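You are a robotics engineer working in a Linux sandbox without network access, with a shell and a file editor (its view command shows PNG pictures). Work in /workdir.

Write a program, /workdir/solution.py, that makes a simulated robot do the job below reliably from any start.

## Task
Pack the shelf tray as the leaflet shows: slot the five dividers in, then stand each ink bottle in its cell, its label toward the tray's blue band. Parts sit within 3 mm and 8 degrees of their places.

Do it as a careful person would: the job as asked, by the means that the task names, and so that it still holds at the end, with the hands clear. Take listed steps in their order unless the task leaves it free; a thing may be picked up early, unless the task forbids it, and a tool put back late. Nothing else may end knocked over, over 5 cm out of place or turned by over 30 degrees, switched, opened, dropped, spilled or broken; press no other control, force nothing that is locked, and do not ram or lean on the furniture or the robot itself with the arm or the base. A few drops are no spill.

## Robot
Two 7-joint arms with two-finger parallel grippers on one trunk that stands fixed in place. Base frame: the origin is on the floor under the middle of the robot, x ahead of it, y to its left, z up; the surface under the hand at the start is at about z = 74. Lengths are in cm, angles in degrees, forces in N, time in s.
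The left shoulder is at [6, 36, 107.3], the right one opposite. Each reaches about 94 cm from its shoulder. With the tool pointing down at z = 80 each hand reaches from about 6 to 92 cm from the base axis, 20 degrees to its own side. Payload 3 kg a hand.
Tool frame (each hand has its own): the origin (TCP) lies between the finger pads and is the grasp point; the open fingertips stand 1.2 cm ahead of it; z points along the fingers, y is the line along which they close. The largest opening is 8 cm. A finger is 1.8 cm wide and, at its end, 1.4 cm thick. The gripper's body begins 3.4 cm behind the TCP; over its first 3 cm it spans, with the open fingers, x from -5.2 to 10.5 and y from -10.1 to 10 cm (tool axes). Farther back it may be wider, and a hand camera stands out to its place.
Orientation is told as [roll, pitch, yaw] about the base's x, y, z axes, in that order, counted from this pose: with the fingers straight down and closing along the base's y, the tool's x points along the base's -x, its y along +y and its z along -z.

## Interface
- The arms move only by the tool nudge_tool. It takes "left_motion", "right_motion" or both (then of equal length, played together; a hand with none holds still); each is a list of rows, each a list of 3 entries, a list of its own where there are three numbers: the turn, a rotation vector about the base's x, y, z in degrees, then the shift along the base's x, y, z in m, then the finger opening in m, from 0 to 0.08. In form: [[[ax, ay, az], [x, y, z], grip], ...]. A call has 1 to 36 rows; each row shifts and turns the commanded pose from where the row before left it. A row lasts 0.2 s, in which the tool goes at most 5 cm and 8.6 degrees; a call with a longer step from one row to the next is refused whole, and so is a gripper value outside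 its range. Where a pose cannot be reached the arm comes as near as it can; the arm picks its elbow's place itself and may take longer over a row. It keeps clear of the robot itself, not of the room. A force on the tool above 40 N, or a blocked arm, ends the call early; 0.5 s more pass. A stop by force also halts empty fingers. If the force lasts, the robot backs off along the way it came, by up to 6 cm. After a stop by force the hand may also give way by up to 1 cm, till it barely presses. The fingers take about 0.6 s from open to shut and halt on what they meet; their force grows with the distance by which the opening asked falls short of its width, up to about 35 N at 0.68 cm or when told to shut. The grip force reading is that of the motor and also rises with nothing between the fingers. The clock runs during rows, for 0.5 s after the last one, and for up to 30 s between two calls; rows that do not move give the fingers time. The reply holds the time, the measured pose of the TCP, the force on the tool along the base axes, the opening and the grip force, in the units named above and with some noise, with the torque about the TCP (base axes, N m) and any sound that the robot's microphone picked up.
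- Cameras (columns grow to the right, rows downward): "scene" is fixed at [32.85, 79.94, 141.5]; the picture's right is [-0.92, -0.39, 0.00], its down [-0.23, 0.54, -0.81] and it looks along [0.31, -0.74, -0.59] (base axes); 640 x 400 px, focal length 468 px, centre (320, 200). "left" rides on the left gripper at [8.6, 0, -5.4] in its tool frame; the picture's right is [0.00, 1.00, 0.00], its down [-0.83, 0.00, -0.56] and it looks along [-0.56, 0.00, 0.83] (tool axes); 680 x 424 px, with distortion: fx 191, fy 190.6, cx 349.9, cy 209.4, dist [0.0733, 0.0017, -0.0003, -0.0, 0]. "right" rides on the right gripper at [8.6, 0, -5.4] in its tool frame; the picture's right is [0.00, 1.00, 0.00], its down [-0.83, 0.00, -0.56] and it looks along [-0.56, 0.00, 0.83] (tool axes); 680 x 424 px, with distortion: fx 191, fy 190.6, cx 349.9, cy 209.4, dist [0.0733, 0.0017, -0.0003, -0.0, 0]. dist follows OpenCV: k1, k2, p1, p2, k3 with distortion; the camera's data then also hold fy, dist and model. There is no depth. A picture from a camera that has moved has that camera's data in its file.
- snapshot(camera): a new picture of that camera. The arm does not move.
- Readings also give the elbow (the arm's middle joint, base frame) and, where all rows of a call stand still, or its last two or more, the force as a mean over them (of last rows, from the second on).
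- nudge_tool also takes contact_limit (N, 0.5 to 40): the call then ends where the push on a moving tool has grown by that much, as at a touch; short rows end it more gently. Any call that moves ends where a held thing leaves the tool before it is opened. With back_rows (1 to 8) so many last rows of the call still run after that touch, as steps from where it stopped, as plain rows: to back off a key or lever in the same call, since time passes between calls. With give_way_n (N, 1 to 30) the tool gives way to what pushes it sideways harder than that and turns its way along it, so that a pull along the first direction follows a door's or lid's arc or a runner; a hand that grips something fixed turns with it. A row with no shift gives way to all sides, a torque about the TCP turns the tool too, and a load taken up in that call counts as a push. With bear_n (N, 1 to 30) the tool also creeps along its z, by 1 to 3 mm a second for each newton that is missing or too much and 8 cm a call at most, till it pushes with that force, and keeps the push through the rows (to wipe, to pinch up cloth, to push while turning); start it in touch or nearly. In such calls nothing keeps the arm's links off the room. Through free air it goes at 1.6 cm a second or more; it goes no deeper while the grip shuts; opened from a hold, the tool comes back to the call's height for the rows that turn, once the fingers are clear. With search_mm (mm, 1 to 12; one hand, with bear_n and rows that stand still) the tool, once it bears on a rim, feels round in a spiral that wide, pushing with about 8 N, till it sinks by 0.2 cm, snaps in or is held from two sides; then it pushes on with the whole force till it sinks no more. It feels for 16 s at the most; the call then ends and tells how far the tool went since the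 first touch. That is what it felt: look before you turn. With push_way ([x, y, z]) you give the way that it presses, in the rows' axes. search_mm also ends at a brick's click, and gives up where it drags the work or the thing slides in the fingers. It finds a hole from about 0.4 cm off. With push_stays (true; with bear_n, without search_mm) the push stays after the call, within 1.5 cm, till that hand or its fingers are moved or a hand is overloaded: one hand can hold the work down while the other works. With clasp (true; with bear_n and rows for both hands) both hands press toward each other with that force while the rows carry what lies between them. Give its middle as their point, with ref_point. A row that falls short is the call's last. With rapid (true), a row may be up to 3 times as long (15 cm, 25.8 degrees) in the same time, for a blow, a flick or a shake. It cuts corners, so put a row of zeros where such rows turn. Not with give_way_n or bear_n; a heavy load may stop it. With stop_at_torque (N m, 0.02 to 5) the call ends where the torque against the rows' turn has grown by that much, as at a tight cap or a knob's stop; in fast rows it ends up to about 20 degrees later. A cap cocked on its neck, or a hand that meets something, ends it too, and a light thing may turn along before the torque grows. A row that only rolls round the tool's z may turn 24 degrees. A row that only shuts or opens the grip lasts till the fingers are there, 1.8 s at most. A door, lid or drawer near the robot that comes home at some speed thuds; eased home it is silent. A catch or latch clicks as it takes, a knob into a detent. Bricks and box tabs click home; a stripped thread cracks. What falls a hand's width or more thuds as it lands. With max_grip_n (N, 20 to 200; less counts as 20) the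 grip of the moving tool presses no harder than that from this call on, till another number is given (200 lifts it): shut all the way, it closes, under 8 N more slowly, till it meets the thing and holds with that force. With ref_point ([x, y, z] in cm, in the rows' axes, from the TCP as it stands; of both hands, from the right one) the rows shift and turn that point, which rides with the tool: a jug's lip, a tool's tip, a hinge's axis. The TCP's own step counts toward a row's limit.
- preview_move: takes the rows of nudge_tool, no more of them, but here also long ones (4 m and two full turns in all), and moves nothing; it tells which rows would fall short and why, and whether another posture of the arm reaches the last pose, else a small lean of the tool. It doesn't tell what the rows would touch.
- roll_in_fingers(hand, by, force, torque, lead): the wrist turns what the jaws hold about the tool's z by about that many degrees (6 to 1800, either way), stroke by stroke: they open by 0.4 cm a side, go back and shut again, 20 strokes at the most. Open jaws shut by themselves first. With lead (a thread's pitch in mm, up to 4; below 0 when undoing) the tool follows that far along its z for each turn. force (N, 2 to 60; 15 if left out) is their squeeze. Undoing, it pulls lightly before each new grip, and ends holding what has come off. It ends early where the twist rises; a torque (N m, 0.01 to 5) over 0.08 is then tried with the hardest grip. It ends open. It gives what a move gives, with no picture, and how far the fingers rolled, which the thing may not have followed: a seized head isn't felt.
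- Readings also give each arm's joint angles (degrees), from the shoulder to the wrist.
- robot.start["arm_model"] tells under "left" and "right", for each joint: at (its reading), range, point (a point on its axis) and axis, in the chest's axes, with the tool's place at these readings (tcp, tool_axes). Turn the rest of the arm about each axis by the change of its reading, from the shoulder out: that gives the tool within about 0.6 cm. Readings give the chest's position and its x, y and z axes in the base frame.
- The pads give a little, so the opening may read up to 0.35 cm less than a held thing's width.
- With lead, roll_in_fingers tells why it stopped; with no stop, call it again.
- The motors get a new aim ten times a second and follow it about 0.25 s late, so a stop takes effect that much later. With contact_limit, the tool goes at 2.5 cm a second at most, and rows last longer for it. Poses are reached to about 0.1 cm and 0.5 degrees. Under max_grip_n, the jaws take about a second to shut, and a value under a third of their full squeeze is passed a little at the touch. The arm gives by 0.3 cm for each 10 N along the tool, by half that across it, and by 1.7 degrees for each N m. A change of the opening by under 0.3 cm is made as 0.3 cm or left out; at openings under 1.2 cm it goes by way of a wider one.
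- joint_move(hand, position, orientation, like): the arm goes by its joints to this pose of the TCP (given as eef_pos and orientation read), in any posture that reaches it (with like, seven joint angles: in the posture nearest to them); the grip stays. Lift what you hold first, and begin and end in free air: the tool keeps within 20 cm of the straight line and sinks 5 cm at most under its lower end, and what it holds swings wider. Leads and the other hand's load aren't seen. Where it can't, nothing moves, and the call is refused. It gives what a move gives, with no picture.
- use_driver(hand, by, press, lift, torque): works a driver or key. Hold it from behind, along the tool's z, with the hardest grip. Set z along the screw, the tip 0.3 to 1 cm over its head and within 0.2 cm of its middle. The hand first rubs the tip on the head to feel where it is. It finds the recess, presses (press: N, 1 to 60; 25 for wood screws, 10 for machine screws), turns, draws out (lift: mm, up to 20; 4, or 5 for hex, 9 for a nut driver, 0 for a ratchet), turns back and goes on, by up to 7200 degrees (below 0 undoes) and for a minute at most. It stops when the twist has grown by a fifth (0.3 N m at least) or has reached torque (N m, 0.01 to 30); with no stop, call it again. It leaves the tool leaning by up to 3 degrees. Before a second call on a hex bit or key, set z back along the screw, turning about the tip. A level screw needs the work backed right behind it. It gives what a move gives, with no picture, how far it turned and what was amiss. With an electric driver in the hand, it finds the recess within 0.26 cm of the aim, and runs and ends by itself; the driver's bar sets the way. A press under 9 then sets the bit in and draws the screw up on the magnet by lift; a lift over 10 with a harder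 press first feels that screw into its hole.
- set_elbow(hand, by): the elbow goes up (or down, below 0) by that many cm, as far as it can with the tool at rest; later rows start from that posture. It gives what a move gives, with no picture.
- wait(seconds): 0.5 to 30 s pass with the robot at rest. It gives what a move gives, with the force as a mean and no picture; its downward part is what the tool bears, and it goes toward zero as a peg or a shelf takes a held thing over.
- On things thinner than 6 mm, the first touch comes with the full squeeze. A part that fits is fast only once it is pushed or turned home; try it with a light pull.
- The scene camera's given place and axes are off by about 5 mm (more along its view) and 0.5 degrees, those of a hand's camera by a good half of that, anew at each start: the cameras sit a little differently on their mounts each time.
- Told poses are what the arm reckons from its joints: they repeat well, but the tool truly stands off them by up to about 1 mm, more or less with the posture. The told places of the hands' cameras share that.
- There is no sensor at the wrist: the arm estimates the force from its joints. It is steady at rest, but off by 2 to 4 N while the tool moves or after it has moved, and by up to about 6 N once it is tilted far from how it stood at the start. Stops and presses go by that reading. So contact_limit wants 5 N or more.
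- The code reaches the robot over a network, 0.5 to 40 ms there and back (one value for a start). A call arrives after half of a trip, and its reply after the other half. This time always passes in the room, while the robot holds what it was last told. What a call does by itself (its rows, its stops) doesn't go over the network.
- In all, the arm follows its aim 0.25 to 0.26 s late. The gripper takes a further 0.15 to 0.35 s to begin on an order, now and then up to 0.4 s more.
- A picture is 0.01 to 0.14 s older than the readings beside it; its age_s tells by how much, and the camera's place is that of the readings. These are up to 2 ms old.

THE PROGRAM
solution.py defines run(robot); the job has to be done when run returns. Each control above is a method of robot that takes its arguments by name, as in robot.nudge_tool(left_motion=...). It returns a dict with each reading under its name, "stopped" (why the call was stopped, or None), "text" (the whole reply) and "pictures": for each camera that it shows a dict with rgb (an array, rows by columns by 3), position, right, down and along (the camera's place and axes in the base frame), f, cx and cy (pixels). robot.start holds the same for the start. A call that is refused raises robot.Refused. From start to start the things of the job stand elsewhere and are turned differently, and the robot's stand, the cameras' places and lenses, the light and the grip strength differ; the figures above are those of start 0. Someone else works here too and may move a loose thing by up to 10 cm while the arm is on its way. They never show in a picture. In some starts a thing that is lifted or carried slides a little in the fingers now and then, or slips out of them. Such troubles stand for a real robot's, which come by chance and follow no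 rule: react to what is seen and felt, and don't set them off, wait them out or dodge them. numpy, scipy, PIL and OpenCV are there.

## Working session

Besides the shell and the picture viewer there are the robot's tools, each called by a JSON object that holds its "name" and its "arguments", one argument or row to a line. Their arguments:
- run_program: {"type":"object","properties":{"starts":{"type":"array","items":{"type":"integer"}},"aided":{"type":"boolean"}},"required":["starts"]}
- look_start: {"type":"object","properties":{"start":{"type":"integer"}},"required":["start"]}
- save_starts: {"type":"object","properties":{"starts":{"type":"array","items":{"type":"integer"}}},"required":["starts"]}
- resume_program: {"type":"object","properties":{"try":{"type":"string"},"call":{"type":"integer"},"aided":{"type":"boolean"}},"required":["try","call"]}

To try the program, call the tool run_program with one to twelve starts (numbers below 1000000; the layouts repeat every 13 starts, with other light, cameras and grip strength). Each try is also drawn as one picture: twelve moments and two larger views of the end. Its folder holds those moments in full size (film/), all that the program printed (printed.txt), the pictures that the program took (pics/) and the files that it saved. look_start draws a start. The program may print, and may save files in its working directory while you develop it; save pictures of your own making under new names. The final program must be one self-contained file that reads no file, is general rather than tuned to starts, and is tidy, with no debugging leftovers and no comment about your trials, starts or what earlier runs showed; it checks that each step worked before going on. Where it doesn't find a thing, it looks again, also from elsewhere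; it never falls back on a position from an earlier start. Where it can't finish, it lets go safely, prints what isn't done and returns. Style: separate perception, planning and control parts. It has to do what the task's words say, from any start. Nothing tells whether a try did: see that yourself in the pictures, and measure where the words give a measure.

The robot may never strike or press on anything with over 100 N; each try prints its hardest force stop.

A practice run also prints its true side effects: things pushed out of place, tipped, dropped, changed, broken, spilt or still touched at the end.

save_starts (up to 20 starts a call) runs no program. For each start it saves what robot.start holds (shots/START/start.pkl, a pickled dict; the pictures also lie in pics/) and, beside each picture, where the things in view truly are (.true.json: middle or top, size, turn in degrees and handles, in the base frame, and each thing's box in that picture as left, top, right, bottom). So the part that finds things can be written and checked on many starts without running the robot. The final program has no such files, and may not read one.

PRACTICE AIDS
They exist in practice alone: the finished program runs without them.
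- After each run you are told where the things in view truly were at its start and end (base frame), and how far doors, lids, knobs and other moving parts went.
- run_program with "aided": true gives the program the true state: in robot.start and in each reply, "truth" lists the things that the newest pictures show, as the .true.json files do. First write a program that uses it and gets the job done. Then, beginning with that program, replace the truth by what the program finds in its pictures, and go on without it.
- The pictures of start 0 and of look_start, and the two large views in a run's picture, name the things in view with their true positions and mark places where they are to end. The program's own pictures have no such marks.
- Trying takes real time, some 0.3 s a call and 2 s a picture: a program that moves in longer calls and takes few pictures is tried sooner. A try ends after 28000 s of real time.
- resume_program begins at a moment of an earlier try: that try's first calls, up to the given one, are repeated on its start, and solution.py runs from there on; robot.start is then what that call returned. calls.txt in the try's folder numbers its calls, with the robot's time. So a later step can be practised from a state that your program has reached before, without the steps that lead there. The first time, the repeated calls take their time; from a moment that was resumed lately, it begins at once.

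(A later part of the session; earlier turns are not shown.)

```bash
cd /workdir && cat src/9_pack.py
```

```text
# ======================================================================================
# The job: picking and placing
# ======================================================================================

HEADROOM = 1.8      # under a carried part: more than it can slide down in the fingers
OVER_RIM = TRAY_HEIGHT - TRAY_FLOOR + HEADROOM
STEPS_PER_PLACE = 8
MOST_FAILURES = 4
MOST_SETBACKS = 30


class Handler(Scout):
    """Picks parts up and puts them down, and checks each of these steps."""

    def hover_over(self, part, move, opening):
        """Takes a hand above a part and looks whether it is still there. Returns the move's start as it is now."""
        arm, expected = self.use(move.hand), part.pose
        arm.grip = opening
        part.failures += 1
        part.tried.append(move.start @ move.grasp)
        self.fly(arm, raised(move.start @ move.grasp, HOVER))
        there = self.world.refit(part, self.look())
        part.missing = not there
        shift, angle = gap(part.pose, expected)
        if not there or shift > 0.8 or angle > 7:
            raise Setback(f"the {part.name} is not where it was")
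        part.missing = True
        return part.pose @ inverse(expected) @ move.start

    def take(self, part, move):
        """Closes the fingers on a part, after a look from above it, and checks that they hold it."""
        start = self.hover_over(part, move, openings(part, move.grasp)[0])
        arm, grasp, edgewise = self.arm, start @ move.grasp, by_edges(part, move.grasp)
        arm.glide([raised(grasp, 5), raised(grasp, 2.4)])
        if edgewise:
            arm.feel_down(3.1, press=0.08)
        else:
            arm.glide(grasp, step=0.5, touch=10)
        if arm.pose[2, 3] > grasp[2, 3] + 0.25:
            raise Setback(f"the hand met something on its way to the {part.name}")
        arm.set_fingers(0)
        if by_body(part, move.grasp):
            arm.hold = Hold(inverse(move.grasp)) if abs(arm.opening - 2 * BOTTLE_HALF) < 0.5 else None
        elif part.is_bottle:
            arm.hold = self.hold_of_bottle(part)
        elif edgewise:
            arm.hold = Hold(inverse(arm.pose) @ start) if 2.6 < arm.opening < DIVIDER_HEIGHT + 0.2 else None
        elif self.world.is_ready(part):
            arm.hold = DividerHold(arm.picture(), part.kind, inverse(move.grasp)) if 0.1 < arm.opening < 2 * CARD else None
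        else:
            arm.hold = Hold(inverse(move.grasp)) if 0.1 < arm.opening < 2.0 else None
        if arm.hold is None:
            raise Setback(f"the fingers did not get the {part.name}")
        arm.part = part
        part.held, part.place, part.missing = True, None, False

    def hold_of_bottle(self, part):
        """How a bottle sits in the fingers that have just shut on its cap; None if it doesn't."""
        view, before = self.arm.picture(), part.pose
        if abs(self.arm.opening - 2 * CAP_RADIUS + 0.1) > 0.3 or not self.world.refit(part, view):
            return None
        part.pose = part.pose @ frame(yaw=0.6 * np.clip(turn_of(inverse(part.pose) @ before)[2], -3, 3))
        return BottleHold(view, part.kind, part.pose, part.is_labelled)

    def way_to(self, goal, side):
        """The legs that bring the held part to a pose, no higher than need be; by way of a pose beside it if lower."""
        arm = self.arm
        points = np.vstack([hand_points(arm.opening), arm.part.surface(arm.hold.pose)])
        blocks = self.obstacles(arm, arm.part)
        relief = Relief(blocks, HEADROOM, 1.5, HEADROOM)
        ways = [[goal]]
        if side is not None:
            sweep = np.array([between(side, goal, share) for share in np.linspace(0, 1, 7)]) @ inverse(arm.hold.pose)
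            if reaches(arm.hand, sweep).all() and all(clearance(apply(pose, points), blocks) > 0.3 for pose in sweep):
                ways.append([side, goal])
        options = []
        for way in ways:
            tools = [pose @ inverse(arm.hold.pose) for pose in way]
            found = route(arm.hand, arm.aim, tools[0], points, relief, 1.2, 0.5)
            if found:
                cost = found[1] + 3 * (found[0][-1, 2, 3] - tools[0][2, 3]) + 8 * (len(way) - 1)
                options.append((cost, legs(arm.aim, found[0], tools[0]) + tools[1:]))
        if not options:
            raise NoPath(f"there is no path for the {arm.part.name}")
        return min(options, key=lambda option: option[0])[1]

    def carry(self, goal, side=None):
        """Carries the held part to a pose; from a fresh posture if the arm can't follow the path."""
        try:
            self.arm.glide(*self.way_to(goal, side))
        except FellShort:
            self.arm.unwind()
            self.arm.glide(*self.way_to(goal, side))

    def check_hold(self):
        """Looks whether the held part has slid in the fingers; if it seems so, once more from a little higher."""
        arm = self.arm
        before, view = arm.hold.pose, self.look()
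        shown = arm.hold.measure([view])
        shift, angle = gap(before, arm.hold.pose)
        if not shown or shift > 0.15 or angle > 1.5:
            arm.hold.pose = before
            arm.glide(raised(arm.aim, 1.5))
            arm.hold.measure([view, self.look()])

    def line_up(self, goal, height):
        """Brings the held part, as it now sits in the fingers, straight above its goal."""
        arm = self.arm
        tool = goal @ inverse(arm.hold.pose)
        room = clearance(apply(tool, hand_points(arm.opening)), self.world.blocks(arm.part))
        if not reaches(arm.hand, tool, -0.7) or room < -0.1:
            raise Setback(f"the {arm.part.name} has slid too far in the fingers")
        above = raised(tool, height)
        arm.glide(raised(above, max(0.0, arm.aim[2, 3] - above[2, 3])), above, step=1.5)

    def lower(self, goal):
        """Lowers the held part gently, a little harder once it is well in. Returns how far short it stopped."""
        arm = self.arm
        tool = goal @ inverse(arm.hold.pose)
        if arm.glide(tool, step=0.5, touch=8) and 0.2 < arm.pose[2, 3] - tool[2, 3] < 2.8:
            arm.glide(tool, step=0.5, touch=14)
        return arm.pose[2, 3] - tool[2, 3]

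    def let_go(self):
        """Opens the fingers and lifts the hand away; from a packed divider also a little aside, for a look at it."""
        arm = self.arm
        part, hold, arm.part, arm.hold = arm.part, arm.hold, None, None
        if part:
            part.held = False
        arm.set_fingers(openings(part, inverse(hold.pose))[1] if part else max(arm.grip, arm.opening + 1.5))
        up = raised(arm.aim, HOVER)
        asides = [up @ frame(y=side) for side in (3.5, -3.5) if part and not part.is_bottle and not part.is_loose]
        arm.glide([raised(arm.aim, 5), next((pose for pose in asides if reaches(arm.hand, pose)), up)])

    def pack(self, place):
        """Puts the held part into its place in the tray."""
        world, arm, part = self.world, self.arm, self.arm.part
        over = raised(world.tray @ place, OVER_RIM)
        self.carry(over, over @ frame(y=7.0 * np.sign(place[1, 3])) if part.is_bottle else None)
        for offset in ((0, 0), (0, 0), (0.2, 0.2), (-0.2, -0.2), (0.2, -0.2), (-0.2, 0.2)):
            self.check_hold()
            if world.tray_missing:
                raise Setback("the tray is not where it was")
            goal = world.tray @ place @ frame(*offset)
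            self.line_up(goal, OVER_RIM)
            try:
                if self.lower(goal) < (HEADROOM if part.is_bottle else 0.6):
                    break
            except Slipped as slip:
                print(f"Setback: {slip} just over its place.")
                break
            arm.glide(raised(arm.aim, max(0.0, over[2, 3] - part.pose[2, 3])), step=1.5)
        else:
            raise Setback(f"the {part.name} did not go in")
        part.place, part.pose, part.failures = place, world.tray @ place, 0
        self.let_go()
        if world.sits(part, self.look()) <= 0:
            self.inspect([part])

    def stand(self, goal):
        """Sets the held part down on the table. A divider is to be looked for again after that."""
        arm, part = self.arm, self.arm.part
        self.carry(raised(goal, HEADROOM))
        self.check_hold()
        self.line_up(raised(goal, 1), HEADROOM - 1)
        if by_edges(part, inverse(arm.hold.pose)):
            arm.feel_down(HEADROOM - 0.2, press=0.0)
        elif not part.is_bottle:
            arm.feel_down(HEADROOM + 1.5, press=0.05)
        elif self.lower(goal) > HEADROOM:
            raise Setback(f"the {part.name} could not be set down")
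        part.pose, part.eyes = goal, []
        if part.is_upright:
            part.failures = 0
        self.let_go()
        part.missing = not (part.is_bottle and self.world.refit(part, self.look()))

    def slide_in_rack(self, move):
        """Draws the held divider along between the rack's rails, and leaves it standing there."""
        arm, part = self.arm, self.arm.part
        shift = move.goal @ inverse(move.start)
        arm.glide(raised(arm.aim, 0.2), raised(shift @ arm.aim, 0.2), step=0.5, touch=8)
        arm.glide(raised(arm.aim, -0.15))
        part.pose = frame(*part.pose[:2, 3], TABLE_Z + RACK_THICKNESS, yaw_of(part.pose))
        self.let_go()

    def set_aside(self):
        """Puts what the hand holds on the open table."""
        world, arm, part = self.world, self.arm, self.arm.part
        if world.tray_missing:
            arm.glide(raised(arm.aim, max(0.0, TABLE_Z + BOTTLE_HEIGHT + HEADROOM - part.pose[2, 3])))
            self.refind_tray([arm.picture()])
        blocks, grasp = world.blocks(part), inverse(arm.hold.pose)
        roll = 90 * (grasp[2, 2] > -0.3) if part.is_bottle else min(ROLLS, key=lambda roll: (resting(roll) @ grasp)[2, 2])
        points = hand_points(openings(part, grasp)[1])
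        for goal in sorted(stands(part, blocks, 8, 6.0, roll), key=lambda goal: np.dot(gap(goal, part.pose), (1, 0.1))):
            if approachable(arm.hand, goal @ grasp) and clearance(apply(raised(goal @ grasp, 1), points), blocks) > 0.5:
                with contextlib.suppress(NoPath):
                    return self.stand(goal)
        raise Setback(f"there is no place to put the {part.name} down")

    def hand_over(self, move):
        """Passes the held divider to the other hand, in the air."""
        giver, taker, part = self.arm, self.arms[move.hand], self.arm.part
        self.carry(move.start)
        tool = part.pose @ move.grasp
        taker.grip = 4.0
        self.fly(taker, way_out(taker.hand, tool)[1])
        try:
            taker.glide(way_out(taker.hand, tool)[0], step=2.0)
            if taker.glide(tool, step=0.5, touch=8):
                raise Setback(f"the hand met something on its way to the {part.name}")
            taker.set_fingers(0)
            if not 0.1 < taker.opening < 1.5:
                raise Setback(f"the {taker.hand} hand did not get the {part.name}")
            giver.part, giver.hold, taker.part, taker.hold = None, None, part, Hold(inverse(move.grasp))
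            self.arm = taker
        finally:
            empty = self.other(self.arm)
            empty.set_fingers(4.8)
            empty.glide(*way_out(empty.hand, empty.aim), step=2.0)
            self.use(self.arm.hand)

    def drag(self, part, move):
        """Presses the shut fingers on a lying divider and drags it over the table."""
        start = self.hover_over(part, move, 0.0)
        arm = self.arm
        arm.glide(raised(start @ move.grasp, 1.0))
        if not arm.feel_down(2.2, press=0.18):
            raise Setback(f"the fingers did not meet the {part.name}")
        arm.glide(move.goal @ inverse(move.start) @ arm.aim, step=0.5, touch=20)
        arm.glide(raised(arm.aim, HOVER))
        part.pose = move.goal

    def inspect(self, parts):
        """Looks from further sides until each of some packed parts has been seen in its place or found amiss."""
        world = self.world
        votes = dict.fromkeys(parts, 0)
        middle = np.mean([part.pose[:3, 3] for part in parts], axis=0) + [0, 0, 4]
        for view in self.views_round(middle, 3, (20, 24), floor=13):
            for part in parts:
                votes[part] += world.sits(part, view)
            if min(votes.values()) > 0 and not world.tray_missing:
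                return
        if world.tray_missing:
            raise Setback("the tray is not where it was")
        for part in parts:
            if votes[part] < 0:
                part.place, part.missing = None, True
                print(f"The {part.name} does not sit in its place.")

    def slide_tray(self, move):
        """Takes the tray by a wall and slides it a little over the table."""
        arm, world = self.use(move.hand), self.world
        arm.grip = 2.0
        self.fly(arm, raised(move.start @ move.grasp, HOVER))
        self.look()
        if world.tray_missing or gap(world.tray, move.start)[0] > 0.8:
            raise Setback("the tray is not where it was")
        arm.glide(raised(world.tray @ move.grasp, 2))
        if arm.glide(world.tray @ move.grasp, step=0.5, touch=10):
            raise Setback("the hand met something on its way to the tray")
        arm.set_fingers(0)
        grasp = inverse(world.tray) @ arm.aim
        arm.glide(raised(move.goal @ grasp, 0.05), step=0.5, touch=15)
        slid = arm.pose @ inverse(grasp)
        world.move_tray(frame(*slid[:2, 3], TABLE_Z, yaw_of(slid)))
        self.let_go()
        self.look()


class Packer(Handler):
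    """Fills the tray's places in the leaflet's order, and gets over setbacks."""

    def __init__(self, robot):
        super().__init__(robot)
        self.setbacks = 0

    def choose(self, kind, place):
        """The part to go into a place, its move, and the pose in the tray that the move ends in, if it does."""
        world = self.world
        places = [place] if kind in COLOURS else [place, place @ frame(yaw=180)]
        goals = [world.tray @ pose for pose in places]
        options = []
        for part in world.at_hand(kind):
            blocks, doubt = world.blocks(part), 2.0 * part.failures
            known = part.is_labelled or not part.is_bottle
            move = best_move(part, [part.pose], goals, blocks, self.hand_costs()) if known else None
            if move:
                options.append((move.cost + doubt, part, move, inverse(world.tray) @ move.goal))
            if move is None or (part.is_bottle and move.cost > 6):
                move = (part is world.racked().get(0) and rack_slide(part, goals, blocks, self.hand_costs())
                        or staging_move(part, goals if known else [], blocks, self.hand_costs()))
                if move:
                    options.append((move.cost + doubt + (3 if known else 8), part, move, None))
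        return min(options, key=lambda option: option[0])[1:] if options else None

    def move_away(self, bottles, roll=0):
        """Stands the first of some bottles that can be moved on a free spot; tells whether there was one.

        With a roll it is laid down instead, where it can be stood up from."""
        for part in bottles:
            blocks = self.world.blocks(part)
            move = staging_move(part, stands(part, blocks) if roll else [], blocks, self.hand_costs(), roll)
            if move:
                self.take(part, move)
                self.stand(move.goal)
                return True
        return False

    def neighbours(self, poses, but):
        """The bottles that stand next to some poses, loose and near ones first."""
        def distance(part):
            return min(gap(part.pose, pose)[0] for pose in poses)

        near = [part for part in self.world.parts if part.is_bottle and part not in but and not part.missing
                and distance(part) < 13]
        return sorted(near, key=lambda part: distance(part) + 6 * (not part.is_loose))

    def make_room(self, kind, place):
        """Moves the tray or a bottle that stands in the way of filling a place."""
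        world, parts = self.world, self.world.at_hand(kind)
        tools = place @ grasps(parts[0])[0]
        move = tray_shift(world, self.hand_costs(), lambda tray: within_reach(tray @ tools))
        if move:
            self.slide_tray(move)
        elif not self.move_away(self.neighbours([world.tray @ place] + [part.pose for part in parts], parts)):
            raise GiveUp(f"no {kind} part can be brought to its place")

    def pick_up_divider(self, part):
        """Stands a fallen divider on the table; from one hand to the other if it can't be taken by its top edge."""
        blocks = self.world.blocks(part)
        for roll in ROLLS:
            move = staging_move(part, [], blocks, self.hand_costs(), roll)
            if move:
                square = gap(move.start, part.pose)[1] < 12
                self.take(part, move)
                passing = roll and square and hand_over_move(part, move.hand, inverse(self.arm.hold.pose), blocks)
                if not passing:
                    return self.stand(move.goal)
                self.hand_over(passing)
                return self.set_aside()
        move = drag_move(part, blocks, self.hand_costs())
        if move:
            return self.drag(part, move)
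        self.clear_round(part, part.middle)

    def pick_up_bottle(self, part):
        """Stands a fallen bottle on the table. If its cap is hard to get at, it is laid elsewhere or room is made."""
        world = self.world
        if self.move_away([part]) or self.move_away([part], roll=90):
            return
        cap = apply(part.pose, [0, 0, BOTTLE_HEIGHT - 0.5])
        move = part.pose[2, 3] < TABLE_Z + 2.6 and tray_shift(
            world, self.hand_costs(), lambda tray: tray_blocks(tray, True)[0].distance(cap) > 4.5)
        if move:
            part.failures += 1
            return self.slide_tray(move)
        self.clear_round(part, cap)

    def clear_round(self, part, spot):
        """Moves a bottle away from the spot at which a fallen part is to be taken; else leaves that part for later."""
        part.failures += 1
        if not self.move_away(self.neighbours([frame(*spot)], [part])):
            part.failures = MOST_FAILURES
            raise Setback(f"the fingers can't get at the {part.name}")

    def advance(self, kind, place):
        """Takes one step toward filling a place."""
        world = self.world
        if not self.refind_tray():
            raise Setback("the tray was not found again")
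        for part in world.parts:
            if part.is_loose and part.failures < MOST_FAILURES:
                if part.missing:
                    self.locate(part)
                if part.is_loose and not world.is_ready(part):
                    return self.pick_up_bottle(part) if part.is_bottle else self.pick_up_divider(part)
        if world.packed_at(place):
            return None
        if not world.at_hand(kind):
            self.look_everywhere()
            if not world.at_hand(kind):
                raise GiveUp(f"no {kind} part is in sight")
        for part in world.at_hand(kind):
            if part.is_bottle:
                self.read_label(part)
        choice = self.choose(kind, place)
        if choice is None:
            return self.make_room(kind, place)
        part, move, ending = choice
        self.take(part, move)
        if ending is not None:
            return self.pack(ending)
        return self.stand(move.goal) if move.goal[2, 3] < TABLE_Z + RACK_THICKNESS / 2 else self.slide_in_rack(move)

    def empty_hand(self, slipped):
        """Leaves the working hand empty and clear of the things on the table."""
        arm = self.arm
        for _ in range(3):
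            if arm.part and not slipped:
                try:
                    self.set_aside()
                except Setback as setback:
                    print(f"Setback: {setback}.")
                    slipped = isinstance(setback, Slipped)
        if arm.part:
            if not slipped:
                with contextlib.suppress(Setback):
                    arm.glide(raised(arm.aim, TABLE_Z - arm.part.pose[2, 3]), step=0.5, touch=8)
            arm.part.put(frame(*arm.part.middle[:2], TABLE_Z, yaw_of(arm.part.pose)))
            arm.part.missing = True
        if arm.part or arm.pose[2, 3] < TABLE_Z + BOTTLE_HEIGHT + 3:
            self.let_go()

    def attempt(self, step, *arguments):
        """Runs a step. After a setback it frees the hand, lets things come to rest and looks again."""
        try:
            step(*arguments)
        except Setback as setback:
            print(f"Setback: {setback}.")
            self.setbacks += 1
            with contextlib.suppress(Setback):
                self.empty_hand(isinstance(setback, Slipped))
            self.robot.wait(seconds=1.5)
            self.look()

    def fill(self, kind, place):
        try:
            for _ in range(STEPS_PER_PLACE):
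                if not self.world.packed_at(place) and self.setbacks < MOST_SETBACKS:
                    self.attempt(self.advance, kind, place)
        except GiveUp as reason:
            print(f"Going on without one place: {reason}.")

    def fill_all(self, places):
        """Fills places, looks the result over and mends what is amiss; tells whether all are filled."""
        for _ in range(3):
            for part in self.world.parts:
                part.failures = 0
            for kind, place in places:
                self.fill(kind, place)
            parts = [part for part in (self.world.packed_at(place) for _, place in places) if part]
            if parts:
                self.attempt(self.inspect, parts)
            if all(self.world.packed_at(place) for _, place in places):
                return True
        return False

    def work(self):
        self.survey()
        for places in (DIVIDER_PLACES[:1], DIVIDER_PLACES, BOTTLE_PLACES):
            if not self.fill_all(places):
                return

    def finish(self):
        for hand in sorted(HANDS, key=lambda hand: hand != self.arm.hand):
            with contextlib.suppress(Setback):
                self.fly(self.arms[hand], HOME[hand], floor=13)
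        left = [f"the {kind} {'bottle' if kind in COLOURS else 'divider'} at {place[:2, 3].tolist()} in the tray"
                for kind, place in DIVIDER_PLACES + BOTTLE_PLACES if not self.world.packed_at(place)]
        print("Not done: " + "; ".join(left) if left else "The tray is packed.")


def run(robot):
    packer = Packer(robot)
    try:
        packer.work()
    except (GiveUp, Setback) as reason:
        print(f"Stopping: {reason}.")
    packer.finish()
```

```bash
cd /workdir && awk 'length>120 {print FILENAME":"FNR": "length": "$0}' src/*.py | cut -c1-200; cat dev/ed.py; python -m pyflakes --version; python -m pycodestyle --version
```

```text
src/2_card.py:149: 131:         self.usable = view.inside(view.project(apply(view.tool, self.edge)), 8) & (np.abs(self.edge[:, 0]) > 1.8) & (distance < 15)
src/2_card.py:171: 125:                 tries = best + scale * grid(np.linspace(-0.9, 0.9, 13), np.linspace(-0.9, 0.9, 13), np.linspace(-12, 12, 17))
src/3_bottle.py:43: 122:             rows += [((x, -BOTTLE_HALF, LABEL_LOW), axes[0], axes[2]), ((x, -BOTTLE_HALF, LABEL_HIGH), axes[0], -axes[2])]
src/3_bottle.py:109: 127:     return fit_outline(views, colour, outline, lambda x: shifted(pose @ middle, x) @ inverse(middle), spread, blocks, searches)
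src/3_bottle.py:140: 121:     """From 0 to 1: how like printed paper some pixels are. Glass that mirrors the table is pale, but even and tinted."""
src/3_bottle.py:207: 128:         self.outline = np.array([marks.points + off[:, None] * outs[found], tangents[found], outs[found]])[:, np.abs(off) < 0.2]
src/4_table.py:110: 124:     strips = np.vstack([moved_strips(frame(*FLUTES_ASIDE) @ slot, top_strips(k == 0)) for k, slot in enumerate(RACK_SLOTS)])
src/4_table.py:129: 122:     return fit_outline(views, "brown", board_outline, lambda x: shifted(rack, x), (2, 2, 8), blocks, (2.0, 1.0, 0.4, 0.2))
src/4_zstray.py:18: 122:     return cv2.resize(depth.reshape(height // 2, -1).astype(np.float32), (width, height), interpolation=cv2.INTER_NEAREST)
src/4_zstray.py:91: 125:     """A random search from many poses for the few with the most merit; sizes scales its steps along and about their axes."""
src/4_zstray.py:95: 124:         return np.concatenate([merit(places[k:k + 2000], rotations[k:k + 2000], blur) for k in range(0, len(places), 2000)])
src/4_zstray.py:98: 127:     for keep, scale, blur in ((150, 1.2, 3.0), (110, 1.0, 3.0), (80, 0.7, 3.0), (60, 0.5, 3.0), (50, 0.4, 1.5), (40, 0.3, 1.5),
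src/4_zstray.py:101: 129:         steps = rng.normal(size=(keep, 40, 6)) * scale * sizes * (rng.random((keep, 40, 6)) < 0.5) * (np.arange(40) > 0)[:, None]
src/4_zstray.py:134: 121:     room = np.min([space[:, 2] - TABLE_Z] + [block.distance(space) for block in blocks if block.distance(middle) < 9], 0)
src/5_world.py:85: 134:             rows, columns = (np.abs(axis - middle) <= half for axis, middle, half in zip((self.X, self.Y), block.pose[:2, 3], extent))
src/5_world.py:88: 122:             top[np.ix_(rows, columns)] = np.maximum(top[np.ix_(rows, columns)], height.reshape(rows.sum(), columns.sum()))
src/5_world.py:129: 121:         return blocks + [block for part in self.parts if part not in but and not part.missing for block in part.blocks()]
src/5_world.py:134: 124:         return pose[2, 2] > 0.995 and pose[2, 3] < TABLE_Z + 0.3 and all(base.distance(pose[:3, 3]) > 1.5 for base in bases)
src/5_world.py:197: 127:             if fit.share < 0.5 or bottle_filling(view, colour, fit.pose, screens)[1] < 0.7 or not self.on_open_table(fit.pose):
src/5_world.py:244: 128:         rims = [Block(wall.pose @ frame(z=TRAY_HEIGHT / 2 - 0.1), (*wall.half[:2], 0.1)) for wall in tray_blocks(self.tray)[1:]]
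src/5_world.py:281: 127:         slots = [self.rack @ slot for k, slot in enumerate(RACK_SLOTS) if k not in taken and (k == 0) == (part.kind == "long")]
src/6_plan.py:47: 123:     return fingers + links + [Block(frame(-0.95, 0, -6.7), (4.25, 10.1, 3.3)), Block(frame(5.5, 0, -7.5), (2.3, 2.1, 1.5)),
src/6_plan.py:48: 130:                               Block(CAMERA_MOUNT @ frame(z=-1.25), (2.1, 2.1, 1.25)), Block(frame(z=-18.5), (5.5, 5.5, 8.5), 5.5)]
src/6_plan.py:80: 149:             yield turn(np.outer(share, [0, 0, angle])) @ turn(np.outer(share, swing)) @ start[:3, :3], share * np.hypot(angle, np.linalg.norm(swing))
src/6_plan.py:169: 123:     return [base @ pivot @ rigid([0, 0, 0], turn([-share * np.clip(lean, -45, 45), 0, 0])) @ inverse(pivot) @ resting(roll)
src/6_plan.py:221: 126:             options.append((inverse(resting(roll or 0)) @ tool_frame([along, 0, height], yaw, tilt), cost + 0.08 * abs(tilt)))
src/6_plan.py:242: 126:         first, last = (np.where(fine & approachable(hand, end), effort(hand, end), np.inf) for end, fine in zip(ends, usable))
src/6_plan.py:278: 123:     return [pose @ resting(roll) for pose in poses if min(block.distance(apply(pose, line)).min() for block in blocks) > 4]
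src/6_plan.py:330: 128:     turns = Rotation.from_euler("xyz", grid(np.arange(0, 360, 15), np.arange(-30, 31, 15), np.arange(0, 360, 15)), degrees=True)
src/6_plan.py:343: 123:             room(pose, other) > 1.5 and clearance(apply(pose, points), blocks + part.blocks(meeting)) > 2 for pose in way))
src/6_plan.py:355: 121:                     and clear_way(giver, giving, taking, meetings[i]) and clear_way(taker, taking, giving, meetings[i])):
src/6_plan.py:408: 121:     spots = np.vstack([grid(COLUMNS_X, (-y, y), (0, 180), (0, -30, 30)), grid((-x, x), ROWS_Y, (90, 270), (0, -30, 30))])
src/8_job.py:110: 121:             while strain(hand, pose)[0] > FULL_REACH - 1 or clearance(apply(pose, hand_points(8)), self.world.fixed) < 3:
src/8_job.py:156: 124:         if fit.share < 0.4 or not all(fit_strips([view], fit.pose, rim_strips(), (), (0.3,)).share > 0.3 for view in close):
src/8_job.py:173: 121:                     world.parts += [Part("short" if k else "long", fit.pose @ slot) for k, slot in enumerate(RACK_SLOTS)]
src/8_job.py:239: 124:         for view in self.views_round(spot, 4, (22, 26) if part.is_bottle else (18, 22), floor=13 if part.is_bottle else 11):
src/9_pack.py:51: 123:             arm.hold = DividerHold(arm.picture(), part.kind, inverse(move.grasp)) if 0.1 < arm.opening < 2 * CARD else None
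src/9_pack.py:196: 122:         roll = 90 * (grasp[2, 2] > -0.3) if part.is_bottle else min(ROLLS, key=lambda roll: (resting(roll) @ grasp)[2, 2])
def sub(p,old,new,n=1):
    p='/workdir/src/'+p; s=open(p).read(); assert old in s,(p,old); open(p,'w').write(s.replace(old,new,n))
def cut(p,a,b):
    """removes and returns the text from a up to b"""
    p='/workdir/src/'+p; s=open(p).read(); i=s.index(a); j=s.index(b,i) if b else len(s); open(p,'w').write(s[:i]+s[j:]); return s[i:j]
def swap(p,a,b,new):
    p='/workdir/src/'+p; s=open(p).read(); i=s.index(a); j=s.index(b,i) if b else len(s); open(p,'w').write(s[:i]+new+s[j:])
python3.13: No module named pyflakes
python3.13: No module named pycodestyle
```

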